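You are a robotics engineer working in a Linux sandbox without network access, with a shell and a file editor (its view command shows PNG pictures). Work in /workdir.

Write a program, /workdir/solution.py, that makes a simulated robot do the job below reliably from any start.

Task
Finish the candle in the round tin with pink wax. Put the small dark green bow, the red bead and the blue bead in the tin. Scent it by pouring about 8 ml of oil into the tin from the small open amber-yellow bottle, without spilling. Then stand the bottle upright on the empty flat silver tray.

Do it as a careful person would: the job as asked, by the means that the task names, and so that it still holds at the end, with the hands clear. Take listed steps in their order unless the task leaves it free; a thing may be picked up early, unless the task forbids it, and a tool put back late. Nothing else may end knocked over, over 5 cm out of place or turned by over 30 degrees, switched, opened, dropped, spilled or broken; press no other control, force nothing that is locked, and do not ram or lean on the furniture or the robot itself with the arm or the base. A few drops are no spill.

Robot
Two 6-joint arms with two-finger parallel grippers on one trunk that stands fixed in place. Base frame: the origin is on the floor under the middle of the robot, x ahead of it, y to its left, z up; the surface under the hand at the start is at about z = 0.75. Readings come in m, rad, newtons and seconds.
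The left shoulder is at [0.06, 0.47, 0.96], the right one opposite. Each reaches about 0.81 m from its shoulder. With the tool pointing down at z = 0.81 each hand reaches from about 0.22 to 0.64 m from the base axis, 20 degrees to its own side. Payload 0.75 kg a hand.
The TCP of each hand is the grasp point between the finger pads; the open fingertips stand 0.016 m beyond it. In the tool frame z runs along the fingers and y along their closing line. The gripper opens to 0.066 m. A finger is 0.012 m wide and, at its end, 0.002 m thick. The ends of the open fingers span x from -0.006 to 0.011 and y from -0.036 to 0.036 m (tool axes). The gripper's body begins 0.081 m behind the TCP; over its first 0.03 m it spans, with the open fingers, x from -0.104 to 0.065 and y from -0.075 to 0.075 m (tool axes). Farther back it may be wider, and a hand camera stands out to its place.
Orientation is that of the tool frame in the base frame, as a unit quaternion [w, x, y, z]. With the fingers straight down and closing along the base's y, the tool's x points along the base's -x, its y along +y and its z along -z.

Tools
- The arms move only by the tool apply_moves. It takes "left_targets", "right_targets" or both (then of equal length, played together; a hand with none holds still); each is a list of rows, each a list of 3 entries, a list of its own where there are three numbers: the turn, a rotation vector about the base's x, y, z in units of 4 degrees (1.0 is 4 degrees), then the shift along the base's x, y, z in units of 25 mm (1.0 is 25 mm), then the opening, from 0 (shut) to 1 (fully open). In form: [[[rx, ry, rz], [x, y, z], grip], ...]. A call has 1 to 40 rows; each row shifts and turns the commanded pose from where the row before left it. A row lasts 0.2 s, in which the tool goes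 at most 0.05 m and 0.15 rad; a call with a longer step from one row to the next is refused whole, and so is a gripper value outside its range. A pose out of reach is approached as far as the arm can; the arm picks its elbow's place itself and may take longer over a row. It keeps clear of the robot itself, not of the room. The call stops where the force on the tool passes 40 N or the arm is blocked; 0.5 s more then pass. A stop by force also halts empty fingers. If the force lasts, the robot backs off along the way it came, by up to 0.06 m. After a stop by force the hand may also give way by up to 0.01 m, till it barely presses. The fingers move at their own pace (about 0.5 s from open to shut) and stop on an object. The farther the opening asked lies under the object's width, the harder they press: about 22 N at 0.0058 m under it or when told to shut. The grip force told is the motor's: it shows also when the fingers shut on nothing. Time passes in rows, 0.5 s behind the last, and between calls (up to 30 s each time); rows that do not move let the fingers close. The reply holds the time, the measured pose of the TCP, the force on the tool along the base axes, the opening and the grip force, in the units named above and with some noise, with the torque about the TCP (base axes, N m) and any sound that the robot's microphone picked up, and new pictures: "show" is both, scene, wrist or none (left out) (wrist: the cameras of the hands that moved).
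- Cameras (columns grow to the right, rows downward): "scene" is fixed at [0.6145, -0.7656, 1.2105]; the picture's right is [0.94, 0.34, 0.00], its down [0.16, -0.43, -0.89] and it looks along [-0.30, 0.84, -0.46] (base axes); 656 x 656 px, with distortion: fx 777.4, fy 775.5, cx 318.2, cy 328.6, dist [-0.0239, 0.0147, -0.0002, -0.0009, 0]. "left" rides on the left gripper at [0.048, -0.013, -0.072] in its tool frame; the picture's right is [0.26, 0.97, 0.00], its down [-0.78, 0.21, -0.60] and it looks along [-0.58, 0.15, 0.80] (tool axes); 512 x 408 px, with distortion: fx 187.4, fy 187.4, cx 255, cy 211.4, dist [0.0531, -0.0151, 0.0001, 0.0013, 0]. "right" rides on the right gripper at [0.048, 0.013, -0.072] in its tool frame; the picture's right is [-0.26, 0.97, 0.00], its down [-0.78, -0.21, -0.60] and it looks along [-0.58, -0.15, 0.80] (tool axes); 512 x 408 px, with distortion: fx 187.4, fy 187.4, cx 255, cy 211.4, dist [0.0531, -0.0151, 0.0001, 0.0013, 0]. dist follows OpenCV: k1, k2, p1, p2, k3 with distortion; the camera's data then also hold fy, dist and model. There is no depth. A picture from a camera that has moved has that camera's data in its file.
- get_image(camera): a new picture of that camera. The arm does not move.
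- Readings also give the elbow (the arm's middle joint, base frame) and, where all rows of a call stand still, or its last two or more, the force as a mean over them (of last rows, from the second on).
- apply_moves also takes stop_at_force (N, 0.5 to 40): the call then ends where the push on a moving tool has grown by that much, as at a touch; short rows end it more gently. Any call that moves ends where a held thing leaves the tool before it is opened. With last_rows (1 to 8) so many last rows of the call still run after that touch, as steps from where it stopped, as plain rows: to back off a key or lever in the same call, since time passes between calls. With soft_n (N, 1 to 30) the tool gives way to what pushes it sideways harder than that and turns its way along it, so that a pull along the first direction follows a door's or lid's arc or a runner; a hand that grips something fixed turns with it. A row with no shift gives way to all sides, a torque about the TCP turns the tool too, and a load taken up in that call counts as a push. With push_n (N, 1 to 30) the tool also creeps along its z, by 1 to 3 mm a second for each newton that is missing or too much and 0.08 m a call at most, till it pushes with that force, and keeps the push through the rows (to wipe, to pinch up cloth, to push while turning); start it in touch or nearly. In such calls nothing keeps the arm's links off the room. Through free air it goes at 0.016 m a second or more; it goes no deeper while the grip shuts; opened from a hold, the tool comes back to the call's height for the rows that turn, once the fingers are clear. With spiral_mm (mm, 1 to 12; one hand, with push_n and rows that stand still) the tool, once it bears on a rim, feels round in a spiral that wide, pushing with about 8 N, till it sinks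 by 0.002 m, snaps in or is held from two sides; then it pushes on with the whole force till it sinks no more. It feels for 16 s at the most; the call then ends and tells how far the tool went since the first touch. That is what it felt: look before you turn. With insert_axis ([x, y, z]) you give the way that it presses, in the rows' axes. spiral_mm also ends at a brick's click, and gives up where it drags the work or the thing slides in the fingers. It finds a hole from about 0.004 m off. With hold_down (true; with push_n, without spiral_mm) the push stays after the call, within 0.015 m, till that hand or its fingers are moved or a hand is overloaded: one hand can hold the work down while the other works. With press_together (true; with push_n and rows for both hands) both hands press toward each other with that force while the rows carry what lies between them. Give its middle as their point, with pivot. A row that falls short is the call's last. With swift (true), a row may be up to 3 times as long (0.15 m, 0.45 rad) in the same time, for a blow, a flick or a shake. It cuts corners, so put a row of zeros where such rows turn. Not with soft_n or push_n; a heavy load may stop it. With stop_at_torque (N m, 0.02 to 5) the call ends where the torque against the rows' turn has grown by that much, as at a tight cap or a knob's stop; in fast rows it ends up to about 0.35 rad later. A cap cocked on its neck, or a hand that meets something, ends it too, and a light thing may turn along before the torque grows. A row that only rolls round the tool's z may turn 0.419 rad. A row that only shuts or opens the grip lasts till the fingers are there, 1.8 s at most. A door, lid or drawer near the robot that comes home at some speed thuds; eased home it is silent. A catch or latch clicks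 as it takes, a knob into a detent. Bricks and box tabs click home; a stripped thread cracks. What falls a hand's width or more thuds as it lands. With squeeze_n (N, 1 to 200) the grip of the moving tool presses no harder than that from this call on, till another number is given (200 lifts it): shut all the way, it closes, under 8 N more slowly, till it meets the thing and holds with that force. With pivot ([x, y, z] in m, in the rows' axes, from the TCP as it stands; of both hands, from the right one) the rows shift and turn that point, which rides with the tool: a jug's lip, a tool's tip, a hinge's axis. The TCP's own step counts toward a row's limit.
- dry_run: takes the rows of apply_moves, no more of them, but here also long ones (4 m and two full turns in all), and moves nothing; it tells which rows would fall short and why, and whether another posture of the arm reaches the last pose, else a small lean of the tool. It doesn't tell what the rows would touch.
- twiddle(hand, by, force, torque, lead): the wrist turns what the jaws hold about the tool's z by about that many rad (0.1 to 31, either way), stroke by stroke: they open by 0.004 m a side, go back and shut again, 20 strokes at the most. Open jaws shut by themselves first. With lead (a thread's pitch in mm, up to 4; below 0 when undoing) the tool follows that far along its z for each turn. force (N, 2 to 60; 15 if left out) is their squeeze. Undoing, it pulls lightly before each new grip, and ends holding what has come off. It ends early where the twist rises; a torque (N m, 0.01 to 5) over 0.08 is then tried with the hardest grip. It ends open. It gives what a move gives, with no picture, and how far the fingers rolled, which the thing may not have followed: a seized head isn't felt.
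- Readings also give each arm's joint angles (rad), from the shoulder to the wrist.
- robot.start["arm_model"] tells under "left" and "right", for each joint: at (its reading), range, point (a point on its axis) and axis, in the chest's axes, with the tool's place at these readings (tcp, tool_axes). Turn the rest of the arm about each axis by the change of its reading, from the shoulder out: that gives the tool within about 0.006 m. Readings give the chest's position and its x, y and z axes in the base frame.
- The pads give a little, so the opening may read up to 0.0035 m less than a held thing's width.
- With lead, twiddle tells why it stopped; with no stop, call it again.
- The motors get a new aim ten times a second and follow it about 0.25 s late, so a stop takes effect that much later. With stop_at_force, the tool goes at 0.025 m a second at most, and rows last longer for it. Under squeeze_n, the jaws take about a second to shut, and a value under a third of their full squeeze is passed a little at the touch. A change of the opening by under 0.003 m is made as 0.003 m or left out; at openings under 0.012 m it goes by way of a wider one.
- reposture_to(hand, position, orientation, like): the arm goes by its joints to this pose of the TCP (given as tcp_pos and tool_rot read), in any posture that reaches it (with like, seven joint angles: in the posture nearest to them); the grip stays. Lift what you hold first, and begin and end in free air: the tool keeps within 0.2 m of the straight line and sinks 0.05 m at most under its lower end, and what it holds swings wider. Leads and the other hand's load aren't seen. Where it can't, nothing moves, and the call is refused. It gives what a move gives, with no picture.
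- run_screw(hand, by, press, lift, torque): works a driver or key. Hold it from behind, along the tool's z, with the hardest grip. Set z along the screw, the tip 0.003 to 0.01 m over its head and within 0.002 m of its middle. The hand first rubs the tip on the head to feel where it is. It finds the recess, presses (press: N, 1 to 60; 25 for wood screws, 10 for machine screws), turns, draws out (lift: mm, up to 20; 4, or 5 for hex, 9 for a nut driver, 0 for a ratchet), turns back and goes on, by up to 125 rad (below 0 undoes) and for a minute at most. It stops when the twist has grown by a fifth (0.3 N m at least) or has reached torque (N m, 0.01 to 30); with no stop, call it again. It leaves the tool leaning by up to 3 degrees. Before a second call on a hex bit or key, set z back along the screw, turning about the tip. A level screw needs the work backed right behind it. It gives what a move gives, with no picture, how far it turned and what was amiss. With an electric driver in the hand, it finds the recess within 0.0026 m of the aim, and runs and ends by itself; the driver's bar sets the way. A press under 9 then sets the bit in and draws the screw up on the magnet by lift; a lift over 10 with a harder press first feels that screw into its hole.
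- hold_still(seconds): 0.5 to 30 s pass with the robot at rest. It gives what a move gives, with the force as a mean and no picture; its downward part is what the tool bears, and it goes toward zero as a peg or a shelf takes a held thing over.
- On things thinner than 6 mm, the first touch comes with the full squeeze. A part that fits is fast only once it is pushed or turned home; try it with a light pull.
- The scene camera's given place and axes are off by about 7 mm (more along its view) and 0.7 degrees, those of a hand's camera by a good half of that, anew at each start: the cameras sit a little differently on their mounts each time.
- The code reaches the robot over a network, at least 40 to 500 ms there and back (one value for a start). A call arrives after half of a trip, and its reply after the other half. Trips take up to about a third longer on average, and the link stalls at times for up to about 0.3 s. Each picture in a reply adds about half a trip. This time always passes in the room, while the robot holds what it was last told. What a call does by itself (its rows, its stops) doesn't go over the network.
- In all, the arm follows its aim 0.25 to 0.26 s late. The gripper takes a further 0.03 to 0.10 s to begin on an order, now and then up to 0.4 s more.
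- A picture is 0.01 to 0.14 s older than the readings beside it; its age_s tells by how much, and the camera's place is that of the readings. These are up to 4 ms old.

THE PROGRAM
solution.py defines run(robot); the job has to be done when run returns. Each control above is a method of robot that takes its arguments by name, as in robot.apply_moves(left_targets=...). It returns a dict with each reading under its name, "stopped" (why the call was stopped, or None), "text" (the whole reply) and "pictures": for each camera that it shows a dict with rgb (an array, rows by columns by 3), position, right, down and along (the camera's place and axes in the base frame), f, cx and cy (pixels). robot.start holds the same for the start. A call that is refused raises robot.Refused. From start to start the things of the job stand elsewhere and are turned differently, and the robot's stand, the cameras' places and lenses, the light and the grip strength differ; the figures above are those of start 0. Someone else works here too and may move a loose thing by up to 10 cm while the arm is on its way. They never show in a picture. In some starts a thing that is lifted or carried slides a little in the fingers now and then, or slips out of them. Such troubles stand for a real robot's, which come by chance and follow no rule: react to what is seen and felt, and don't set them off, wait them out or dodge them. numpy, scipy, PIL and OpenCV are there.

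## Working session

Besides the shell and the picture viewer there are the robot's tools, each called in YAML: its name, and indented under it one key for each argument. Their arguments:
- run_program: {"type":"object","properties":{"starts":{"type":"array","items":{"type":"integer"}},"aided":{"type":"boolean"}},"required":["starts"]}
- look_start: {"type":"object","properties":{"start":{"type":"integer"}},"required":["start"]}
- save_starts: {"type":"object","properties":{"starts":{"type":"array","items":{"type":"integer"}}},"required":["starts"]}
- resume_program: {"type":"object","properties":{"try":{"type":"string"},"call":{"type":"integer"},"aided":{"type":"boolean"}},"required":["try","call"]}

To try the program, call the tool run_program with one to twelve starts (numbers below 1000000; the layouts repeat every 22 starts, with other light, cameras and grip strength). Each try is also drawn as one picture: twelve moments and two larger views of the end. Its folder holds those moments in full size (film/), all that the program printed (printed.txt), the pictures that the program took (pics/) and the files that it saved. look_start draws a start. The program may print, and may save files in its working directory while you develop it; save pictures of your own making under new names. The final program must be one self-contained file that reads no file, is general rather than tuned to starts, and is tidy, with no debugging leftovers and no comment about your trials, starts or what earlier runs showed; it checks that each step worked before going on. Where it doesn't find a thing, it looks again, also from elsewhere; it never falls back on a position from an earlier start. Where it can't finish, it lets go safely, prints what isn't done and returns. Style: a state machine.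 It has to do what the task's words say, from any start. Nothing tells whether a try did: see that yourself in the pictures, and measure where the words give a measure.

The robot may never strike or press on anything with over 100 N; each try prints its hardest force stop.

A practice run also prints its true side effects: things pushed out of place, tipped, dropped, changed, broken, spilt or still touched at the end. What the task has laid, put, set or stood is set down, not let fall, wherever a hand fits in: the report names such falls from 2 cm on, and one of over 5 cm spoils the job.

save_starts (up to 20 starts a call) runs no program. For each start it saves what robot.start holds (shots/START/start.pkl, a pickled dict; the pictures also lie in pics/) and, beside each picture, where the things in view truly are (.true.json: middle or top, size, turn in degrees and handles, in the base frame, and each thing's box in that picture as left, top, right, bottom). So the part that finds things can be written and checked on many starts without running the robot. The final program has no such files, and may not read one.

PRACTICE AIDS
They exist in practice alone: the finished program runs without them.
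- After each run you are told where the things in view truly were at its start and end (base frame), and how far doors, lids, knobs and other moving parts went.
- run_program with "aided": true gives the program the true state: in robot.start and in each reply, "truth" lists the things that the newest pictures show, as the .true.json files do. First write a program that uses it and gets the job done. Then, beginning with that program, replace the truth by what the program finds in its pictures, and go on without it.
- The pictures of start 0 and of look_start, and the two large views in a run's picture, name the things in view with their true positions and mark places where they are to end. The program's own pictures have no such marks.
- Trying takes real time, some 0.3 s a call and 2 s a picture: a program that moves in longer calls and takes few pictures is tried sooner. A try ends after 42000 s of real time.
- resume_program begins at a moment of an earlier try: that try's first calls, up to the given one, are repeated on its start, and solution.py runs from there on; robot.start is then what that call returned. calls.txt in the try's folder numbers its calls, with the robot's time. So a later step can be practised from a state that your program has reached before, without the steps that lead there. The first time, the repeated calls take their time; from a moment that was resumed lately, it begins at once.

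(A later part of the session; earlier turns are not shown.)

```bash
cd /workdir; ls; ls src dev; wc -l src/*.py; cat src/a_head.py src/b_arm.py
```

```text
dev
pics
runs
shots
solution.py
src
start0
viz
dev:
__pycache__
an1.py
an2.py
an3.py
an4.py
an5.py
arm0.py
base.py
brief.py
cache
cal.pkl
cmd.py
crops.py
fing.py
fing2.py
fing3.pkl
fing3.py
g1.py
g2.py
g3.py
g4.py
g5.py
hist.py
holdcmp.py
kin.py
map.npz
mk.sh
mkmap.py
off.py
oil.py
oilset.py
ov.py
ov2.py
ov3.py
ov4.py
ov5.py
ov6.py
ov7.py
ov8.py
ov9.py
plot.py
pnp0.py
pv.py
rec.py
reg.py
rel.py
rt.py
sol.py
st.py
sub.py
svopt.py
t1.py
t10.py
t11.py
t12.py
t2.py
t3.py
t4.py
t5.py
t6.py
t7.py
t8.py
t9.py
tab.py
touch.py
tr.py
use.sh
v1.py
vw.py
wrapper.py

src:
a_head.py
b_arm.py
c_view.py
d_blobs.py
e_calib.py
f_large.py
g_room.py
h_oil.py
i_plan.py
j_job.py
   65 src/a_head.py
  160 src/b_arm.py
  127 src/c_view.py
  102 src/d_blobs.py
   46 src/e_calib.py
  159 src/f_large.py
  127 src/g_room.py
  107 src/h_oil.py
  104 src/i_plan.py
  473 src/j_job.py
 1470 total
"""Finish a candle: put a bow and two beads in the tin, pour oil in, stand the bottle on the tray.

Lengths are in metres, angles in radians, volumes in millilitres, places in the base frame.
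"""
import math
from dataclasses import dataclass

import cv2
import numpy as np
from scipy.optimize import least_squares
from scipy.spatial.transform import Rotation

TABLE = 0.75
UP = np.array([0.0, 0.0, 1.0])


class Trouble(Exception):
    """A step has not worked."""


# ---------------------------------------------------------------------------------------------
# Geometry

def rot(axis, angle):
    """Rotation matrices about x, y or z (0, 1, 2) for an array of angles."""
    angle = np.asarray(angle, float)
    i, j = (axis + 1) % 3, (axis + 2) % 3
    out = np.zeros(angle.shape + (3, 3))
    out[..., axis, axis] = 1
    out[..., i, i] = out[..., j, j] = np.cos(angle)
    out[..., j, i], out[..., i, j] = np.sin(angle), -np.sin(angle)
    return out


def turn(vector):
    return Rotation.from_rotvec(vector).as_matrix()


def turn_of(matrix):
    return Rotation.from_matrix(matrix).as_rotvec()


def length(vectors):
    return np.linalg.norm(vectors, axis=-1)


def unit(vectors):
    return vectors / (length(vectors)[..., None] + 1e-12)


def level(heading):
    """Level unit vectors with these headings."""
    return rot(2, heading)[..., 0]


def lattice(xs, ys, zs):
    """All points with these coordinates, which are given in millimetres."""
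    return np.array([(x, y, z) for x in xs for y in ys for z in zs]) * 1e-3


def tool_axes(heading, lean):
    """The tool with its closing line level and its fingers leaning from straight down to `heading`."""
    return rot(2, heading) @ rot(1, math.pi - np.asarray(lean))


# ---------------------------------------------------------------------------------------------
# Arms

UPPER_ARM, FOREARM, HAND = np.array([0.0596, 0.0, 0.3]), 0.3, 0.1997
JOINT_LOW = np.array([-2.9, -1.5, 0.8, -2.9, 0.22, -2.9])      # clear of stops and singular postures
JOINT_HIGH = np.array([2.9, 1.18, 2.95, 2.9, 2.1, 2.9])
SLACK = np.array([2.5, 18, 9, 5, 5, 7]) * 1e-3                  # how far a joint trails its aim
FULL_OPENING = 0.066


class Arm:
    """One arm. A posture is six true joint angles; `errors` holds what the readings lack."""

    def __init__(self, robot, side):
        self.robot, self.side = robot, side
        self.mirror = 1 if side == "right" else -1
        self.errors = np.zeros(15)      # joint offsets, shift of the shoulder, turn and shift of the camera
        self.mount = np.zeros(3)        # that last shift as the fingertips show it
        self.opening = FULL_OPENING
        self.read(robot.start)
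        place, axes = self.pose
        if length(turn_of(axes @ tool_axes(0, 0).T)) < 0.03:
            axes = tool_axes(0, 0)      # it has been told to point straight down and only sags
        self.aim, self.play = self.solve(place, axes), np.zeros(6)

    def joints_in(self, reply):
        m = self.mirror
        return np.array(reply[self.side + "_joint angles"])[[0, 1, 3, 4, 5, 6]] * [m, 1, 1, m, 1, m]

    def read(self, reply):
        self.reading = self.joints_in(reply)
        self.width = reply[self.side + "_gripper_width"]

    @property
    def shoulder(self):
        return np.array([0.06, -0.47 * self.mirror, 0.96]) + self.errors[6:9]

    @property
    def posture(self):
        return self.reading + self.errors[:6]

    @property
    def pose(self):
        return self.forward(self.posture)

    def links(self, q):
        """Elbow, wrist and tool axes of postures."""
        axes = rot(2, q[..., 0]) @ rot(1, q[..., 1])
        elbow = self.shoulder + axes @ UPPER_ARM
        axes = axes @ rot(1, q[..., 2])
        wrist = elbow + FOREARM * axes[..., 2]
        return elbow, wrist, axes @ rot(2, q[..., 3]) @ rot(1, q[..., 4]) @ rot(2, q[..., 5])

    def forward(self, q):
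        _, wrist, axes = self.links(q)
        return wrist + HAND * axes[..., 2], axes

    def solve(self, place, axes):
        """Postures for tool poses, within the joints' ranges or not."""
        x, y, z = np.moveaxis(place - HAND * axes[..., 2] - self.shoulder, -1, 0)
        upper, kink = length(UPPER_ARM), math.atan2(UPPER_ARM[0], UPPER_ARM[2])
        cosine = (x * x + y * y + z * z - upper ** 2 - FOREARM ** 2) / (2 * upper * FOREARM)
        bend = np.arccos(np.clip(cosine, -1, 1))
        waist = np.arctan2(y, x)
        pitch = np.arctan2(np.hypot(x, y), z) - np.arctan2(FOREARM * np.sin(bend), upper + FOREARM * np.cos(bend))
        w = np.swapaxes(rot(2, waist) @ rot(1, pitch + bend), -1, -2) @ axes
        return np.stack([waist, pitch - kink, bend + kink, np.arctan2(w[..., 1, 2], w[..., 0, 2]),
                         np.arccos(np.clip(w[..., 2, 2], -1, 1)), np.arctan2(w[..., 2, 1], -w[..., 2, 0])], -1)

    def inverse(self, place, axes):
        """Postures for tool poses; NaN where there is none."""
        q = self.solve(place, axes)
        return np.where(((q > JOINT_LOW) & (q < JOINT_HIGH)).all(-1, keepdims=True), q, np.nan)

    def way(self, start, goal):
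        """Postures between two: with the tool on a straight line where it can be, else with the joints."""
        places, axes = self.forward(np.array([start, goal]))
        swing = turn_of(axes[1] @ axes[0].T)
        share = np.linspace(0, 1, 3 + int(max(length(places[1] - places[0]) / 0.01, np.abs(goal - start).max() / 0.06)))[1:-1, None]
        between = self.inverse(places[0] + share * (places[1] - places[0]), turn(share * swing) @ axes[0])
        path = np.vstack([start, between, goal])
        return path if np.abs(np.diff(path, axis=0)).max() < 0.25 else np.linspace(start, goal, len(path))

    def posture_at(self, place, axes):
        posture = self.inverse(place, axes)
        if np.isnan(posture).any():
            raise Trouble(f"the {self.side} arm does not reach there")
        return posture

    def slide(self, place, axes, speed=0.06):
        """Move straight to a pose near by."""
        self.follow(self.way(self.posture, self.posture_at(place, axes)), speed)

    def follow(self, path, speed=0.15, spin=0.45, **options):
        """Move through postures, leading each joint by its slack."""
        steps = np.maximum(length(np.diff(self.forward(path)[0], axis=0)) / speed,
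                           np.abs(np.diff(path, axis=0)).sum(1) / 2 / spin)
        steps = np.maximum(steps, np.abs(np.diff(path, axis=0)).max(1) / spin)
        clock = np.r_[0, np.cumsum(steps + 1e-9)]
        times = np.linspace(0, clock[-1], 2 + int(clock[-1] / 0.2))
        postures = np.stack([np.interp(times, clock, joint) for joint in path.T], -1)
        sag, lead, aims = self.aim - self.play - self.posture, self.play, []
        for before, after in zip(postures, postures[1:]):
            lead = np.clip(lead + SLACK * (after - before) / 0.001, -SLACK, SLACK)
            aims.append(after + sag + lead)
        self.send(aims, **options)

    def settle(self, place, axes, within=0.0015, tries=4):
        """Close in on a pose near by; returns the distance left."""
        for _ in range(tries):
            now, now_axes = self.pose
            goal = self.inverse(place, now_axes if length(turn_of(axes @ now_axes.T)) < 0.02 else axes)
            if length(place - now) < within or np.isnan(goal).any():
                break
            gap = goal - self.posture
            worth = np.abs(gap) > np.array([1, 1, 1.5, 4, 3, 6]) * 1e-3
            self.send([self.aim + np.where(worth, 0.85 * gap + np.sign(gap) * SLACK - self.play, -self.play / 2)])
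        return length(place - self.pose[0])

    def touch(self, place, axes):
        """Lower the tool to a pose where it meets something, and take the push off again."""
        sag = self.aim - self.play - self.posture
        self.slide(place - 0.002 * UP, axes, 0.025)
        self.send([self.posture + sag - self.play / 2])
        self.play = np.clip(self.aim - sag - self.posture, -SLACK, SLACK)

    def roll(self, angle, spin):
        """Turn the last joint alone."""
        self.send(self.aim + np.outer(np.linspace(0, angle, 2 + int(abs(angle) / spin / 0.2))[1:], np.eye(6)[5]))

    def wait(self, seconds):
        self.send([self.aim] * round(seconds / 0.2))

    def grip(self, opening, **options):
        self.opening = opening
        self.send([self.aim] * 4, **options)

    def send(self, aims, **options):
        """Give the motors these aims, a row each."""
        aims = np.vstack([self.aim, aims])
        places, axes = self.forward(aims)
        turns = turn_of(axes[1:] @ np.swapaxes(axes[:-1], 1, 2))
        rows = []
        for swing, shift in zip(turns, np.diff(places, axis=0)):
            parts = 1 + int(max(length(swing) / 0.145, length(shift) / 0.048))
            rows += [[(np.degrees(swing) / 4 / parts).tolist(), (shift / 0.025 / parts).tolist(),
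                      self.opening / FULL_OPENING]] * parts
        before = self.reading
        for first in range(0, len(rows), 40):
            reply = self.robot.apply_moves(**{self.side + "_targets": rows[first:first + 40]}, **options)
            self.read(reply)
            if reply["stopped"]:
                self.aim, self.play = self.reading.copy(), np.zeros(6)
                raise Trouble(f"the {self.side} arm stopped: {reply['stopped']}")
        moved = self.reading - before
        self.play = np.clip(self.play + aims[-1] - self.aim - moved, -SLACK, SLACK)
        self.play = np.where(np.abs(moved) > 0.015, np.sign(aims[-1] - aims[max(-4, -len(aims))]) * SLACK, self.play)
        self.aim = aims[-1]
```

```bash
cd /workdir; cat src/j_job.py
```

```text
# ---------------------------------------------------------------------------------------------
# The job

DOSE, DOSE_SLACK, MOST_OIL = 8.0, 0.5, 28.0
MOST_STEPS, MOST_TROUBLES, MOST_DRAUGHTS, MOST_LOOKS = 200, 10, 12, 5

# Poses for looking over the bench from above all that stands on it: x, y, and heading and lean in degrees.
LOOKOUTS = {
    "right": ((0.45, -0.3, -30, 0), (0.45, -0.15, -30, 0), (0.35, -0.05, -30, 30), (0.3, -0.05, 30, 0),
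              (0.45, -0.15, 30, 0), (0.3, -0.2, 30, 30), (0.4, -0.3, 60, 30), (0.4, -0.2, 110, 20)),
    "left": ((0.48, 0.25, 30, 0), (0.45, 0.15, 30, 0), (0.45, 0.15, -30, 0), (0.5, 0.1, -30, 30), (0.3, 0.1, 0, 0),
             (0.3, -0.1, -60, 30), (0.3, 0.05, -90, 45), (0.35, 0.05, -120, 0)),
}
LOOKOUT_LEVEL = TABLE + 0.205


class Job:
    """The state machine. Each state is a method that returns the next; any Trouble leads to `recover`."""

    def __init__(self, robot):
        self.robot, self.room = robot, Room()
        self.arms = [Arm(robot, "right"), Arm(robot, "left")]
        self.gains = {camera: white_balance(picture["rgb"]) for camera, picture in robot.start["pictures"].items()}
        self.scene_errors, self.calibrated = np.zeros(6), False
        self.bare = None                    # places on the bench with nothing around them
        self.arm = self.arms[0]             # the one at work
        self.target = None                  # the thing that it works on
        self.axes = None                    # the tool's axes for taking that
        self.holding, self.hold = False, PLAIN_HOLD
        self.full = self.left = None        # the oil in the bottle at first and now
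        self.tilted = None                  # the tool's axes in a draught that hasn't been gauged yet
        self.tilt_error = 0.0               # how much more tilt the oil needs than reckoned
        self.on_tray = False
        self.troubles = self.troubles_at_lift = self.draughts = 0

    def run(self):
        state, steps = self.survey, 0
        while state:
            steps += 1
            if steps == MOST_STEPS:
                state = self.give_up
            try:
                note("==", state.__name__, self.target, self.arm.side)
                state = state()
            except (Trouble, self.robot.Refused) as trouble:
                print(f"{state.__name__}: {trouble}")
                note("TROUBLE", trouble)
                self.troubles += 1
                state = None if state == self.give_up else self.recover if self.troubles < MOST_TROUBLES else self.give_up
        for name in TRINKETS:
            if name not in self.room.in_tin:
                print(f"not done: the {name} is not in the tin")
        print(f"{'not done: ' * self.needs_oil}{self.poured:.1f} ml of {DOSE:.0f} ml of oil are poured")
        if not self.on_tray:
            print("not done: the bottle does not stand on the tray")

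    @property
    def poured(self):
        return 0.0 if self.full is None else self.full - self.left

    @property
    def needs_oil(self):
        return bool(self.poured < DOSE - DOSE_SLACK)

    # ----- Looking

    def look(self, arm=None):
        camera = arm.side if arm else "scene"
        picture = self.robot.get_image(camera=camera)["pictures"][camera]
        view = View(picture, self.gains[camera], arm.errors if arm else self.scene_errors, arm)
        for place, axes, width in [] if arm else [(*other.pose, other.width) for other in self.arms]:
            finger = FINGER_SHELL + [0, width / 2, 0]
            for part in (HAND_SHELL, finger, finger * [1, -1, 1]):
                view.hide(view.project(place + part @ axes.T))
        return view

    def locate(self, name, views, tolerance=0.0):
        """Look for a thing near its last place, or anywhere if it has none; note a change over `tolerance`."""
        known = self.room.places.get(name)
        near, within = (BENCH_MIDDLE, BENCH_REACH) if known is None else (known, 0.125)
        place, heading = None, 0.0
        if name == TRAY:
            place, heading, match = find_tray(views)
            found = match > 0.5
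        elif name in ROUND:
            place, match = find_round(name, views, near, within)
            found = match > 0.42
        else:
            seen = find_small(name, views, near, within)
            found = seen is not None
            if found:
                place, heading = seen.place, seen.heading
        note("  see" if found else "  NOT SEEN", name, views[0].arm.side if views[0].arm else "scene", place is not None and place[:2] * 1e3, "moved", known is not None and place is not None and (place - near)[:2] * 1e3, round(float(match if name in (TRAY, *ROUND) else seen.strength if seen else 0), 2))
        if found and (known is None or length((place - known)[:2]) > tolerance):
            self.room.places[name], self.room.headings[name] = np.r_[place[:2], TABLE], heading
        return found

    def shift_of(self, name, tolerance=0.0):
        """Find a thing again with the hand's camera, else with the scene camera; returns how far it has moved."""
        before = self.room.places[name]
        if not (self.locate(name, [self.look(self.arm)], tolerance) or self.locate(name, [self.look()], 0.008)):
            raise Trouble(f"the {name} is not seen")
        return length(self.room.places[name] - before)

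    def watch(self):
        """Notice from the scene camera whether anything has been moved."""
        view = self.look()
        for name in (BOTTLE, TIN, TRAY, *TRINKETS):
            if name in self.room.places:
                self.locate(name, [view], 0.02 if name == TRAY else 0.012)

    def look_into_tin(self, view, names):
        for name in names:
            place = find_in_wax(name, view, self.room.places[TIN])
            if place is not None:
                self.room.in_tin[name] = place - self.room.places[TIN]

    def check_hold(self):
        least, most = (0.024, 0.038) if self.target == BOTTLE else (0.003, 0.023)
        self.holding = least < self.arm.width < most
        if not self.holding:
            raise Trouble(f"the {self.target} is not in the hand")

    def refit_hold(self):
        """See how the bottle sits in the fingers now; returns the picture."""
        self.check_hold()
        view = self.look(self.arm)
        hold, match = find_hold(view)
        note("  hold", tool_axes(0, BOTTLE_LEAN) @ (hold.foot + BOTTLE_GRIP * hold.axis) * 1e3, np.degrees(tool_axes(0, BOTTLE_LEAN) @ hold.axis)[:2], round(match, 2), self.arm.width)
        if match < 0.33:
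            raise Trouble("the bottle is not seen in the hand")
        self.hold = hold
        return view

    def gauge_oil(self):
        """Let the oil come to rest and see how much is left, if need be over bare bench."""
        for again in (False, True):
            if again:
                self.carry_aside(self.arm)
            self.arm.wait(2.4)
            views = [self.refit_hold(), self.look(self.arm)]
            left, match = oil_volume(views, self.hold, MOST_OIL if self.full is None else self.left + 1.5)
            note("  OIL", round(left, 2), round(match, 2), "expected")
            if match > (0.3 if again else 0.55):
                break
        else:
            raise Trouble("the level of the oil is not seen")
        if self.tilted is None:
            self.full = left
        else:
            self.tilt_error = min(self.hold.tilt(self.tilted) - tilt_keeping(left), self.tilt_error + 0.02)
        self.left, self.tilted = left, None

    # ----- Moving

    def travel(self, place, axes):
        """Go to a pose by a way that is clear of everything."""
        arm, with_bottle = self.arm, self.holding and self.target == BOTTLE
        shell = self.hold.shell() if with_bottle else hand_shell(max(arm.opening, arm.width))
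        path = self.room.route(arm, arm.posture_at(place, axes), shell, 0.02 if self.holding else 0.2,
                               self.hold.axis if with_bottle else None)
        arm.follow(path, 0.1 if self.holding else 0.15)
        note("  travel", len(path), (arm.pose[0] - place) * 1e3, arm.posture, "top", arm.forward(path)[0][:, 2].max().round(3))

    def reach(self, place, axes, within=0.0015):
        """Move straight to a pose near by and close in on it."""
        if length(place - self.arm.pose[0]) > 0.008:
            self.arm.slide(place, axes)
        left = self.arm.settle(place, axes, within)
        note("  reach", (self.arm.pose[0] - place) * 1e3)
        if left > 0.008:
            raise Trouble(f"the {self.arm.side} hand does not get to its place")

    def withdraw(self):
        place, axes = self.arm.pose
        self.arm.slide(place + withdrawal(self.target, axes), axes)

    def park(self):
        place = np.array([0.3, -0.45 * self.arm.mirror, 1.0])
        if length(self.arm.pose[0] - place) > 0.03:
            self.travel(place, tool_axes(0, 0))

    def use(self, arm):
        if arm is not self.arm:
            self.park()
            self.arm = arm

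    def close_hand(self):
        self.arm.grip(0, squeeze_n=25 if self.target == BOTTLE else 15)
        note("  closed", self.arm.width)
        self.check_hold()
        del self.room.places[self.target]
        self.troubles_at_lift = self.troubles
        place, axes = self.arm.pose
        self.arm.slide(place + CARRY, axes)
        self.check_hold()

    def open_hand(self, opening=None):
        self.holding = False
        self.arm.grip(opening or (FULL_OPENING if self.target == BOTTLE else TRINKET_OPENING))

    def set_down(self, plan):
        """Lower the load from over its place till it stands, let go and draw back."""
        self.reach(plan.place + 0.008 * UP, plan.axes, 0.003)
        self.arm.touch(plan.place, plan.axes)
        note("  down", (self.arm.pose[0] - plan.place) * 1e3)
        self.check_hold()
        place, axes = self.arm.pose
        self.room.places[self.target] = np.r_[(place + axes @ (self.hold.foot if self.target == BOTTLE else NIP))[:2], TABLE]
        self.open_hand()
        self.withdraw()

    def carry_aside(self, taker):
        """Carry the load over bare bench where the arm `taker` could take it; returns the plan to set it down."""
        anchors = [self.arm.pose[0]] if taker is self.arm else [self.arm.shoulder, taker.shoulder]
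        spots = self.bare[np.argsort(length(self.bare[:, None] - anchors).max(1))[:40]]
        taking = np.array([plan_take(self.room, taker, self.target, spot).score for spot in spots])
        plan = plan_set(self.room, self.arm, self.target, self.hold, spots, taking)
        if not plan:
            raise Trouble(f"there is no place to put the {self.target} down")
        self.travel(plan.place + CARRY, plan.axes)
        return plan

    # ----- States

    def survey(self):
        """Look over the whole bench with all cameras."""
        views = []
        self.use(self.arms[0])
        for arm in self.arms[::-1]:
            self.use(arm)
            arm.opening = FULL_OPENING
            for x, y, heading, lean in LOOKOUTS[arm.side]:
                self.travel(np.array([x, y, LOOKOUT_LEVEL]), tool_axes(math.radians(heading), math.radians(lean)))
                views.append(self.look(arm))
        self.park()
        views.append(self.look())
        if not self.calibrated:
            calibrate(self.arms, views)
            self.calibrated = True
            note("  errors", *[a.errors * 1e3 for a in self.arms], self.scene_errors * 1e3)
        room = self.room
        room.places = {}
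        room.places[POT], room.headings[POT], match = find_pot(views)
        note("  pot", room.places[POT], np.degrees(room.headings[POT]), match)
        if match < 0.5:
            del room.places[POT]
        missing = [name for name in (TIN, BOTTLE, TRAY) if not self.locate(name, views)]
        if missing:
            raise Trouble("not seen: " + ", ".join(missing))
        for name in (CAP, PALE_BEAD, *TRINKETS):
            if name in room.in_tin or self.locate(name, views) and length(room.places[name] - room.places[TIN]) > TIN_RADIUS:
                continue
            room.places.pop(name, None)
            if name in TRINKETS:
                above = [view for view in views[:-1] if view.shows(room.places[TIN])]
                self.look_into_tin(min(above or views, key=lambda view: length((view.place - room.places[TIN])[:2])), [name])
                if name not in room.in_tin:
                    raise Trouble(f"the {name} is not seen")
        grid = chart(TABLE)
        wood = cv2.blur(1.0 * (overhead(views, woodiness, grid) > 0.4), (19, 19))
        self.bare = grid[::8, ::8][wood[::8, ::8] > 0.93]
        return self.choose

    def choose(self):
        """Decide what to take next, and with which arm: best with one that can do all that follows."""
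        room = self.room
        waiting = [name for name in TRINKETS if name not in room.in_tin] + [BOTTLE] * (self.needs_oil or not self.on_tray)
        if not waiting:
            return self.park
        self.target = name = waiting[0]
        self.watch()

        def worth(arm):
            if name == BOTTLE:
                onward = [plan_pour(room, arm, PLAIN_HOLD, math.pi / 2)] * self.needs_oil + [plan_stand(room, arm, PLAIN_HOLD)]
            else:
                onward = [plan_drop(room, arm, name)]
            taking = plan_take(room, arm, name, room.places[name])
            note("  worth", arm.side, np.array([plan.score for plan in [taking, *onward]]))
            return taking.score + sum(max(plan.score, floor) for plan, floor in zip(onward, (-3, -0.5)))

        self.use(max(self.arms, key=worth))
        return self.approach

    def approach(self):
        """Bring the open hand near the target and see whether it is still there."""
        name = self.target
        for _ in range(MOST_LOOKS):
            plan = plan_take(self.room, self.arm, name, self.room.places[name])
            if not plan:
                raise Trouble(f"the {name} is out of reach")
            self.axes, self.arm.opening = plan.axes, FULL_OPENING if name == BOTTLE else TRINKET_OPENING
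            self.travel(plan.place + withdrawal(name, plan.axes), plan.axes)
            if self.shift_of(name) < 0.012:
                return self.grasp if name == BOTTLE else self.nip
        raise Trouble(f"the {name} does not stay in place")

    def nip(self):
        """Pick a trinket off the bench."""
        name, axes = self.target, self.axes
        for height in (0.022, 0.008):
            self.reach(nipping(self.room.places[name], axes) + height * UP, axes)
            if self.shift_of(name) > 0.008:
                raise Trouble(f"the {name} has moved")
        place = nipping(self.room.places[name], axes)
        self.reach(place + 0.008 * UP, axes)
        self.arm.touch(place, axes)
        note("  down", (self.arm.pose[0] - place) * 1e3)
        self.close_hand()
        return self.deliver

    def grasp(self):
        """Take the bottle by its sides and lift it."""
        axes, foot = self.axes, self.room.places[BOTTLE]
        for back in (0.035, 0.0):
            self.reach(foot - axes @ PLAIN_HOLD.foot - back * axes[:, 2], axes)
            view = self.look(self.arm)
            hold, match = fit_hold(view, Hold((foot - view.tool[0]) @ view.tool[1], view.tool[1][2]),
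                                   np.array([0.005, 0.004, 0.003, 0.02, 0.02]))
            note("  fit", (view.from_tool(hold.foot) - foot) * 1e3, round(match, 2))
            if match < 0.33:
                raise Trouble("the bottle is not between the fingers")
            foot = view.from_tool(hold.foot)
        self.reach(foot - axes @ PLAIN_HOLD.foot, axes)
        self.hold, self.on_tray = PLAIN_HOLD, False
        self.close_hand()
        self.refit_hold()
        return self.deliver

    def deliver(self):
        """See that the way is as it was, and go on with what the load is for."""
        self.watch()
        return self.drop if self.target != BOTTLE else self.pour if self.needs_oil else self.stand

    def drop(self):
        """Carry the trinket to the tin, put it in and see that it lies there."""
        room, name = self.room, self.target
        for _ in range(MOST_LOOKS):
            plan, tin = plan_drop(room, self.arm, name), room.places[TIN]
            if not plan:
                return self.hand_over
            self.travel(plan.place + 0.02 * UP, plan.axes)
            self.check_hold()
            if self.shift_of(TIN) < 0.008:
                break
        else:
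            raise Trouble("the tin does not stay in place")
        place = plan.place + room.places[TIN] - tin
        self.reach(place + 0.02 * UP, plan.axes, 0.002)
        self.reach(place, plan.axes, 0.003)
        self.check_hold()
        self.open_hand(self.arm.width + 0.007)
        self.arm.slide(place + 0.045 * UP, plan.axes)
        self.open_hand()
        self.look_into_tin(self.look(self.arm), [name, *room.in_tin])
        if name not in room.in_tin:
            raise Trouble(f"the {name} is not seen in the tin")
        return self.choose

    def pour(self):
        """Pour one draught and see what is left; the first aims at half of the dose."""
        arm = self.arm
        if self.full is None or self.tilted is not None:
            self.gauge_oil()
        if not self.needs_oil or self.draughts >= MOST_DRAUGHTS:
            return self.stand
        keep = self.left - (DOSE - self.poured) * (0.95 if self.poured > 1 else 0.5)
        tilt = min(tilt_keeping(keep) + self.tilt_error, math.radians(104))
        for _ in range(MOST_LOOKS):
            if self.hold.slipping:
                return self.regrip
            plan = plan_pour(self.room, arm, self.hold, tilt)
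            if not plan:
                return self.hand_over
            if length(plan.place - arm.pose[0]) > 0.012 or length(turn_of(plan.axes @ arm.pose[1].T)) > 0.1:
                self.travel(plan.place, plan.axes)
                self.refit_hold()
            elif self.shift_of(TIN, 0.005) == 0:
                break
        else:
            raise Trouble("the tin does not stay in place")
        self.reach(plan.place, plan.axes, 0.003)
        self.draughts += 1
        rolled = self.hold.roll_for(min(tilt, tilt_keeping(self.left)) - 0.2)
        arm.roll(plan.way * rolled, 0.6)
        place, axes = arm.pose
        more = self.hold.roll_for(tilt) - self.hold.roll_for(self.hold.tilt(axes))
        miss = (place + self.hold.lip(axes @ rot(2, plan.way * more))[0] - self.room.places[TIN])[:2]
        note("  half", (place - plan.place) * 1e3, "miss", miss * 1e3)
        if length(miss) > 0.013:
            raise Trouble("the lip is not over the tin")
        self.tilted = axes @ rot(2, plan.way * more)
        arm.roll(plan.way * more, 0.2)
        arm.wait(2)
        self.tilted = arm.pose[1]
        note("  POUR", np.degrees([tilt, self.hold.tilt(self.tilted), self.tilt_error]), "from", round(self.left, 2), "keep", round(keep, 2), "lip", (arm.pose[0] + self.hold.lip(arm.pose[1])[0] - self.room.places[TIN]) * 1e3)
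        arm.roll(-plan.way * (rolled + more), 0.5)
        note("  back", (arm.pose[0] - plan.place) * 1e3)
        return self.pour

    def stand(self):
        """Stand the bottle on the tray."""
        for _ in range(MOST_LOOKS):
            plan, tray = plan_stand(self.room, self.arm, self.hold), self.room.places[TRAY]
            if not plan:
                return self.hand_over
            self.travel(plan.place + CARRY, plan.axes)
            foot = self.hold.foot
            self.locate(TRAY, [self.refit_hold(), self.look()], 0.015)
            if self.room.places[TRAY] is tray and length(self.hold.foot - foot) < 0.003:
                self.set_down(plan)
                return self.inspect
        raise Trouble("the tray does not stay in place")

    def hand_over(self):
        """Leave the load to the other arm."""
        self.set_down(self.carry_aside(self.arms[self.arm is self.arms[0]]))
        return self.choose

    def regrip(self):
        """Put the bottle down, to take it anew."""
        self.set_down(self.carry_aside(self.arm))
        return self.choose

    def inspect(self):
        """See that the bottle stands on the tray."""
        room = self.room
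        views = [self.look(self.arm)]
        self.park()
        views += [self.look(self.arm), self.look()]
        foot, match = find_round(BOTTLE, views, room.places[BOTTLE], 0.05, TRAY_FLOOR)
        self.locate(TRAY, views[1:], 0.015)
        note("  final", foot * 1e3, match)
        if match < 0.35 or (np.abs((foot - room.places[TRAY]) @ rot(2, room.headings[TRAY]))[:2] > TRAY_HALF - BOTTLE_RADIUS).any():
            raise Trouble("the bottle is not seen standing on the tray")
        self.on_tray = True
        return self.choose if self.draughts < MOST_DRAUGHTS else None

    def make_safe(self):
        """Have the bottle upright and a load clear of the bench; open and draw back an empty hand."""
        arm = self.arm
        arm.wait(0.6)
        if self.holding and self.target == BOTTLE:
            up = arm.pose[1][2]
            arm.roll(math.atan2(-up[1], -up[0]), 0.5)
        self.holding = self.holding and arm.width > 0.003
        if not self.holding:
            self.open_hand()
        place, axes = arm.pose
        if place[2] < TABLE + (0.07 if self.holding and self.target == BOTTLE else 0.04 if self.holding else 0.1):
            if self.holding:
                arm.slide(place + 0.03 * UP, axes)
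            else:
                self.withdraw()

    def recover(self):
        self.make_safe()
        self.room.whim = 0.15 * level(self.room.random.uniform(0, 2 * math.pi))
        if not self.holding:
            return self.survey
        return self.deliver if self.troubles < self.troubles_at_lift + 2 else self.regrip

    def give_up(self):
        """Let go safely and get out of the way."""
        self.make_safe()
        if self.holding:
            self.set_down(self.carry_aside(self.arm))
        self.park()


def run(robot):
    Job(robot).run()
```

```bash
cd /workdir; cat src/h_oil.py src/i_plan.py src/g_room.py
```

```text
# ---------------------------------------------------------------------------------------------
# The bottle in the hand

ML_PER_METRE = math.pi * BORE ** 2 * 1e6
MENISCUS = 0.0025                   # how far oil stands over the lip before it runs
BOTTLE_LEAN = math.radians(55)      # lets the hand's camera see the bottle from the side
BOTTLE_GRIP, BOTTLE_AHEAD = 0.039, 0.0045       # the TCP over its foot, and its axis ahead of the TCP


@dataclass
class Hold:
    """The foot and the axis of the bottle in the tool frame."""
    foot: np.ndarray
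    axis: np.ndarray

    @property
    def slipping(self):
        """Whether the fingers have come near the neck or the bottle has swung far."""
        return -self.foot @ self.axis > BOTTLE_GRIP + 0.011 or self.axis @ PLAIN_HOLD.axis < math.cos(0.18)

    def shell(self):
        aside = unit(np.cross(self.axis, [0, 1, 0]))
        ring = BOTTLE_RADIUS * level(np.arange(8) * math.pi / 4)[:, :2] @ [aside, np.cross(self.axis, aside)]
        return np.vstack([hand_shell(2 * BOTTLE_RADIUS)] + [self.foot + h * self.axis + ring for h in np.linspace(0, BOTTLE_HEIGHT, 4)])

    def standing(self, headings):
        """Tool axes that have the bottle upright, and the TCP's place from its foot."""
        axes = tool_axes(headings, math.acos(-self.axis[2]))
        return axes, -axes @ self.foot

    def lip(self, axes):
        """Where oil leaves the tilted bottle, from the TCP, and the level direction that it goes in."""
        axis = axes @ self.axis
        downhill = unit(axis[..., 2:] * axis - UP)
        return axes @ self.foot + BOTTLE_HEIGHT * axis + NECK_RADIUS * downhill, unit(axis * [1, 1, 0])

    def tilt(self, axes):
        return math.acos(np.clip((axes @ self.axis)[2], -1, 1))

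    def roll_for(self, tilt):
        """The roll about the tool's z that tilts the upright bottle so far."""
        square = self.axis[2] ** 2
        return math.acos(np.clip((math.cos(tilt) - square) / (1 - square), -1, 1))


PLAIN_HOLD = Hold(tool_axes(0, BOTTLE_LEAN).T @ [BOTTLE_AHEAD, 0, -BOTTLE_GRIP], tool_axes(0, BOTTLE_LEAN).T @ UP)


def tilt_keeping(volume):
    """The tilt at which the bottle holds just this much."""
    heights, across = np.meshgrid(np.arange(BOTTLE_FLOOR, BOTTLE_HEIGHT, 2e-4), np.arange(-BORE, BORE, 2e-4))
    cells = 2 * np.sqrt((np.interp(heights, [0.048, 0.053], [BORE, NECK_BORE]) ** 2 - across ** 2).clip(0)) * 2e-4 ** 2 * 1e6
    tilts = np.radians(np.arange(115, 20, -1.0))
    kept = [cells[(heights - BOTTLE_HEIGHT) * math.cos(t) + (across + NECK_BORE) * math.sin(t) < MENISCUS].sum() for t in tilts]
    return np.interp(volume, kept, tilts)


def bottle_arcs(eye, foot, axis, height, radius, side):
    """Arcs on the near (side 1) or far (-1) side of bottles, with the way to the foot on their left as seen from `eye`."""
    toward, aside, _ = around_bottle(eye, foot, axis)
    angles = np.linspace(1.15, -1.15, 17)[:, None]
    return (foot + height * axis)[:, None] + radius * (side * np.cos(angles) * toward + np.sin(angles) * aside)


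def fit_hold(view, hold, spread):
    """The bottle's pose in the tool frame from close by, and how well it matches.

    `spread` is how far it may be from `hold`: shifted onward, aside and up, and tipped onward and aside."""
    frame = np.array([np.cross([0, 1, 0], hold.axis), [0, 1, 0], hold.axis])

    def poses(trials):
        tipped = trials[:, 3:] @ frame[:2]
        return hold.foot + trials[:, :3] @ frame - BOTTLE_GRIP * tipped, unit(hold.axis + tipped)

    def score(trials, coarse):
        foot, axis = poses(trials)
        foot, axis, gap = view.from_tool(foot), axis @ view.tool[1].T, 1.2 + 3 * coarse
        sides = np.tanh(-view.across(view.amber, bottle_outline(view.place, foot, axis), gap) / 0.2)
        mouth = np.tanh(-view.across(view.yellow, bottle_arcs(view.place, foot, axis, BOTTLE_HEIGHT, NECK_RADIUS, -1), gap) / 0.12)
        base = np.tanh(view.across(view.amber, bottle_arcs(view.place, foot, axis, 0, BORE, 1), gap) / 0.2)
        return 0.6 * sides.mean(-1) + 0.1 * mouth.mean(-1) + 0.3 * base.mean(-1) - 0.006 * ((trials / spread) ** 2).sum(-1)

    best, match = search(score, np.zeros(5), spread, 11, 700)
    foot, axis = poses(best[None])
    return Hold(foot[0], axis[0]), match


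def find_hold(view):
    """How the bottle sits in the fingers, however far it has slid, and how well that matches."""
    fits = [fit_hold(view, Hold(PLAIN_HOLD.foot - slid * PLAIN_HOLD.axis, PLAIN_HOLD.axis),
                     np.array([0.004, 0.001, 0.004, 0.08, 0.012])) for slid in np.arange(0, 0.035, 0.006)]
    return fit_hold(view, max(fits, key=lambda fit: fit[1])[0], np.array([0.002, 0.0005, 0.002, 0.04, 0.005]))


def oil_volume(views, hold, most):
    """How much the upright bottle holds, from the outline of the oil's surface, and how clear that is."""
    volumes, match = np.arange(0.5, most, 0.08), 0
    for view in views:
        middles = view.from_tool(hold.foot + np.outer(BOTTLE_FLOOR + volumes / ML_PER_METRE, hold.axis))
        near, far = (view.across(np.log(view.colour + 0.05), bottle_arcs(view.place, middles, UP, 0, BORE, side), 1.0)
                     for side in (1, -1))
        match = match + (2 * np.tanh(near[..., 1:].mean(-1) / 0.15) + np.tanh(length(far) / 0.2)).mean(-1) / 3 / len(views)
    best = match.argmax()
    weights = (match - 0.7 * match[best]).clip(0) * (np.abs(volumes - volumes[best]) < 1.2)
    return weights @ volumes / (weights.sum() + 1e-9), match[best]


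# ---------------------------------------------------------------------------------------------
# Choosing the tool's poses

TRINKETS = (BOW, RED_BEAD, BLUE_BEAD)
HEADINGS = np.radians(np.arange(-180, 180, 15))
TRINKET_LEANS = np.radians([0, 10, 20, 30, 40])
TRINKET_OPENING = 0.038
NIP = np.array([0.004, 0, 0.011])       # where in the tool frame a trinket is held
CARRY = 0.045 * UP                      # things are carried low, just over the tin


@dataclass
class Plan:
    """A pose of the tool; false if it can't be had."""
    score: float
    place: np.ndarray
    axes: np.ndarray
    way: int = 0        # of the roll that pours

    def __bool__(self):
        return bool(self.score > -np.inf)


def combine(*values):
    """All combinations of the values, as one array for each."""
    indices = np.indices([len(v) for v in values]).reshape(len(values), -1)
    return [np.asarray(v)[i] for v, i in zip(values, indices)]


def nipping(foot, axes):
    """The TCP's place with the fingertips on the level of `foot` and the nip over it."""
    depth = -(axes @ FINGER_OUTLINE[1:3].T)[..., 2, :].min(-1)
    return foot - (axes @ NIP) * [1, 1, 0] + depth[..., None] * UP


def withdrawal(name, axes):
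    """The shift that takes the open hand clear of a thing."""
    return -0.07 * axes[..., 2] if name == BOTTLE else 0.06 * UP


def shifted(places, axes, *offsets):
    """Rows of poses: each pose, and then that pose moved by each of the offsets."""
    return np.stack([places] + [places + offset for offset in offsets], 1), np.stack([axes] * (1 + len(offsets)), 1)


def best_plan(room, arm, poses, shell, but, liking=0.0):
    """The first pose of the best row of poses; of equals, the nearest to the arm's own."""
    places, axes = poses
    change = np.nan_to_num(np.abs(arm.inverse(places[:, 0], axes[:, 0]) - arm.posture).max(-1))
    scores = room.rate(arm, places, axes, shell, but) + liking - 0.04 * change + axes[:, 0, :, 1] @ room.whim
    return Plan(scores.max(), places[scores.argmax(), 0], axes[scores.argmax(), 0])


def plan_take(room, arm, name, foot):
    if name == BOTTLE:
        axes, offsets = PLAIN_HOLD.standing(HEADINGS)
        poses = shifted(foot + offsets, axes, CARRY, withdrawal(name, axes) / 2, withdrawal(name, axes))
        return best_plan(room, arm, poses, hand_shell(FULL_OPENING), (name,))
    headings, leans = combine(HEADINGS, TRINKET_LEANS)
    axes = tool_axes(headings, leans)
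    liking = -0.4 * leans ** 2 - 0.3 * (name == BOW) * np.sin(headings - room.headings[name]) ** 2
    poses = shifted(nipping(foot, axes), axes, withdrawal(name, axes) / 2, withdrawal(name, axes))
    return best_plan(room, arm, poses, hand_shell(TRINKET_OPENING), (name, BENCH), liking)


def plan_set(room, arm, name, hold, feet, liking, but=()):
    """A plan to set a thing down with its foot on one of `feet`."""
    if name == BOTTLE:
        headings, index = combine(HEADINGS, np.arange(len(feet)))
        axes, offsets = hold.standing(headings)
        places, shell, liking = feet[index] + offsets, np.vstack([hand_shell(FULL_OPENING), hold.shell()]), liking[index]
    else:
        headings, leans, index = combine(HEADINGS[::2], TRINKET_LEANS, np.arange(len(feet)))
        axes, body = tool_axes(headings, leans), NIP + 0.002 * UP + KINDS[name].radius * level(np.arange(8) * math.pi / 4)
        places, shell, liking = nipping(feet[index], axes), np.vstack([hand_shell(0.02), body]), liking[index] - 0.4 * leans ** 2
    return best_plan(room, arm, shifted(places, axes, CARRY, withdrawal(name, axes)), shell, (name, BENCH, *but), liking)


def plan_drop(room, arm, name):
    """A plan to let a trinket go just over the wax, away from those that lie in it."""
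    spots = [*room.places[TIN][:2], WAX_LEVEL + 0.008] + (0.005 + KINDS[name].radius / 2) * level(np.arange(8) * math.pi / 4)
    gaps = [length((spots - room.places[TIN] - offset)[:, :2]) - KINDS[other].radius for other, offset in room.in_tin.items()]
    return plan_set(room, arm, name, None, spots, np.min(gaps + [np.full(len(spots), 0.015)], axis=0) / 0.02 - 0.75)


def plan_stand(room, arm, hold):
    """A plan to stand the bottle on the tray, well inside its rim."""
    x, y = combine(np.linspace(-1, 1, 7), np.linspace(-1, 1, 3))
    offsets = np.c_[np.c_[x, y] * (TRAY_HALF - 0.04), 0 * x] @ rot(2, room.headings[TRAY]).T
    return plan_set(room, arm, BOTTLE, hold, [*room.places[TRAY][:2], TRAY_FLOOR] + offsets, -0.15 * (x ** 2 + y ** 2), (TRAY,))


def plan_pour(room, arm, hold, tilt):
    """A plan for the upright bottle beside the tin, such that a roll to that tilt brings its lip over the wax."""
    axes, plans = hold.standing(HEADINGS)[0], []
    for way in (1, -1):
        lip, onward = hold.lip(axes @ rot(2, way * hold.roll_for(tilt)))
        places = (room.places[TIN] - 0.003 * onward - lip) * [1, 1, 0] + (TABLE - (axes @ hold.foot)[:, 2:]) * UP + CARRY
        rolled = axes[:, None] @ rot(2, way * np.linspace(0, hold.roll_for(math.radians(102)), 7))
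        plans.append(best_plan(room, arm, (np.stack([places] * 7, 1), rolled), hold.shell(), (BOTTLE,)))
        plans[-1].way = way
    return max(plans, key=lambda plan: plan.score)


# ---------------------------------------------------------------------------------------------
# What stands where, and ways past it

BENCH, POT = "bench", "pot"
MARGIN = 0.02       # the gap kept where there is room for it


# Points on the hand in the tool frame: finger rail, camera, motor housing; and on one finger.
HAND_SHELL = np.vstack(
    [lattice((-32, 0, 32), range(-75, 76, 25), (-81, -110)), lattice((40, 66), (-35, 0, 35), (-66, -100))]
    + [lattice([x], (-27, 0, 27), [z]) for x, z in ((-60, -85), (-84, -95), (-108, -105), (-128, -125), (-110, -150), (-60, -150))])
FINGER_SHELL = np.vstack([lattice(xs, (0, thick), [z]) for z, xs, thick in (
    (16, (-1, 9), 2), (8, (-4, 11), 6), (0, (-7, 12), 9), (-15, (-14, 14), 18), (-30, (-20, 17), 26),
    (-45, (-27, 20), 30), (-60, (-32, 22), 32))])
LINK_RADIUS = 0.04


def hand_shell(opening):
    finger = FINGER_SHELL + [0, opening / 2, 0]
    return np.vstack([HAND_SHELL, finger, finger * [1, -1, 1]])


def solid(place, top, radius=0.0, half=(0, 0), heading=0.0, bottom=0.0, hollow=False):
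    """An upright prism whose plan is a rectangle grown by `radius`; if hollow, only its wall."""
    return (*place[:2], heading, *half, radius, bottom, top, hollow)


class Room:
    """The places of the things' feet and their headings, and the checks of postures against them."""

    def __init__(self):
        self.places, self.headings = {}, {}
        self.in_tin = {}        # the trinkets there, each with its offset from the tin's middle
        self.random = np.random.default_rng(0)
        self.whim = np.zeros(3)     # a liking for some headings, so that a step that has failed is tried another way

    def solids(self, but):
        known = {name: place for name, place in self.places.items() if name not in but}
        found = [solid((0, 0), 0.85, half=(0.19, 1))]       # the robot's own stand
        if BENCH not in but:
            found.append(solid((0, 0), TABLE, half=(2, 2)))
        for name, place in known.items():
            if name == TIN:
                found.append(solid(place, TABLE + TIN_HEIGHT, TIN_RADIUS - 0.001, hollow=True))
            elif name == BOTTLE:
                found.append(solid(place, place[2] + BOTTLE_HEIGHT, BOTTLE_RADIUS))
            elif name == TRAY:
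                found.append(solid(place, TABLE + TRAY_HEIGHT, half=TRAY_HALF, heading=self.headings[TRAY]))
            elif name == POT:       # with its hot plate, its handle, and the clutter behind and beside it
                heading = self.headings[POT]
                found += [solid(place, TABLE + 0.15, 0.105),
                          solid(place + level(heading) * HANDLE_END / 2, HANDLE_LEVEL + 0.01, 0.018,
                                (HANDLE_END / 2 - 0.018, 0), heading, HANDLE_LEVEL - 0.008),
                          solid(place + [0.48, 0, 0], TABLE + 0.1, half=(0.5, 1)),
                          solid(place + [0, 0.4, 0], TABLE + 0.04, half=(0.08, 0.26))]
            else:
                found.append(solid(place, place[2] + KINDS[name].height, KINDS[name].radius))
        return np.array(found, np.float32).T

    def gaps(self, arm, postures, shell, but=()):
        """The gap between the arm and each solid, for each posture; `shell` is the hand with its load."""
        elbow, wrist, axes = arm.links(postures)
        tcp = wrist + HAND * axes[..., 2]
        links = [wrist + share * (end - wrist) for end, shares in ((tcp, (0.15, 0.3)), (elbow, np.arange(0, 1, 0.12))) for share in shares]
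        points = np.concatenate([tcp[:, None] + shell @ np.swapaxes(axes, 1, 2), np.stack(links, 1)], 1)
        px, py, pz = np.moveaxis(points, -1, 0).astype(np.float32)[..., None]
        x, y, heading, half_x, half_y, radius, bottom, top, hollow = self.solids(but)
        along = np.abs((px - x) * np.cos(heading) + (py - y) * np.sin(heading)) - half_x
        aside = np.abs((py - y) * np.cos(heading) - (px - x) * np.sin(heading)) - half_y
        flat = np.hypot(along.clip(0), aside.clip(0)) + np.maximum(along, aside).clip(None, 0) - radius
        flat, high = np.where(hollow > 0, np.abs(flat), flat), np.maximum(pz - top, bottom - pz)
        gaps = np.hypot(flat.clip(0), high.clip(0)) + np.maximum(flat, high).clip(None, 0)
        gaps[:, len(shell):] -= LINK_RADIUS
        return gaps.min(1)

    def rate(self, arm, places, axes, shell, but=()):
        """How roomy and easy each row of tool poses is: 1 at best, -inf where it can't be done."""
        postures = arm.inverse(places, axes)
        possible = np.flatnonzero(np.abs(np.diff(postures, axis=1)).max((1, 2)) < 0.7)
        scores = np.full(len(places), -np.inf)
        for part in np.array_split(possible, 1 + len(possible) // 50) if len(possible) else ():
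            q = postures[part]
            gap = self.gaps(arm, q.reshape(-1, 6), shell, but).reshape(len(part), -1).min(1)
            strain = ((1 - np.minimum(q - JOINT_LOW, JOINT_HIGH - q) / 0.3).clip(0) ** 2).sum(-1).max(-1)
            scores[part] = np.where(gap > 0.001, np.sqrt(gap.clip(0, MARGIN) / MARGIN) - 0.5 * strain, -np.inf)
        return scores

    def route(self, arm, goal, shell, rise, upright=None):
        """Postures from the arm's own to `goal`, with gaps that widen away from both ends if they can.

        Trees of ways grow from both ends till they meet. Detours go up to `rise` high; `upright` is a tool axis to keep so."""
        ends = np.array([arm.posture, goal])
        end_gaps = self.gaps(arm, ends, shell) - 0.003
        places, axes = arm.forward(ends)
        swing = turn_of(axes[1] @ axes[0].T)

        def clear(path):
            track, track_axes = arm.forward(path)
            if upright is not None and (track_axes @ upright)[:, 2].min() < math.cos(0.5):
                return False
            wanted = (end_gaps + widening * length(track[:, None] - places)[..., None]).min(1).clip(None, MARGIN)
            return (self.gaps(arm, path, shell) >= wanted).all()

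        def grown(tree, stop):
            for path in (tree[0], *sorted(tree[1:], key=lambda path: length(path[-1] - stop))[:2]):
                onward = arm.way(path[-1], stop)
                if clear(onward):
                    tree.append(np.vstack([path, onward[1:]]))
                    return tree[-1]
            return None

        for widening, widths in ((0.2, np.linspace(0, 0.5, 300)), (0, np.linspace(0, 1.2, 900))):
            if clear(arm.way(*ends)):
                return arm.way(*ends)
            trees = [ends[:1]], [ends[1:]]
            for wide in widths ** 0.7:
                share = np.clip(self.random.uniform(-0.2, 1.2), 0, 1)
                detour = self.random.normal(0, 0.15 * wide, 3) * [1, 1, 0] + rise * min(1, 4 * wide) * self.random.uniform(0.3, 1) * UP
                stop = arm.inverse(places[0] + share * (places[1] - places[0]) + detour,
                                   rot(2, self.random.normal(0, wide)) @ turn(share * swing) @ axes[0])
                if not np.isnan(stop).any():
                    there, back = grown(trees[0], stop), grown(trees[1], stop)
                    if there is not None and back is not None:
                        return np.vstack([there, back[-2::-1]])
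        raise Trouble(f"there is no free way for the {arm.side} arm")
```

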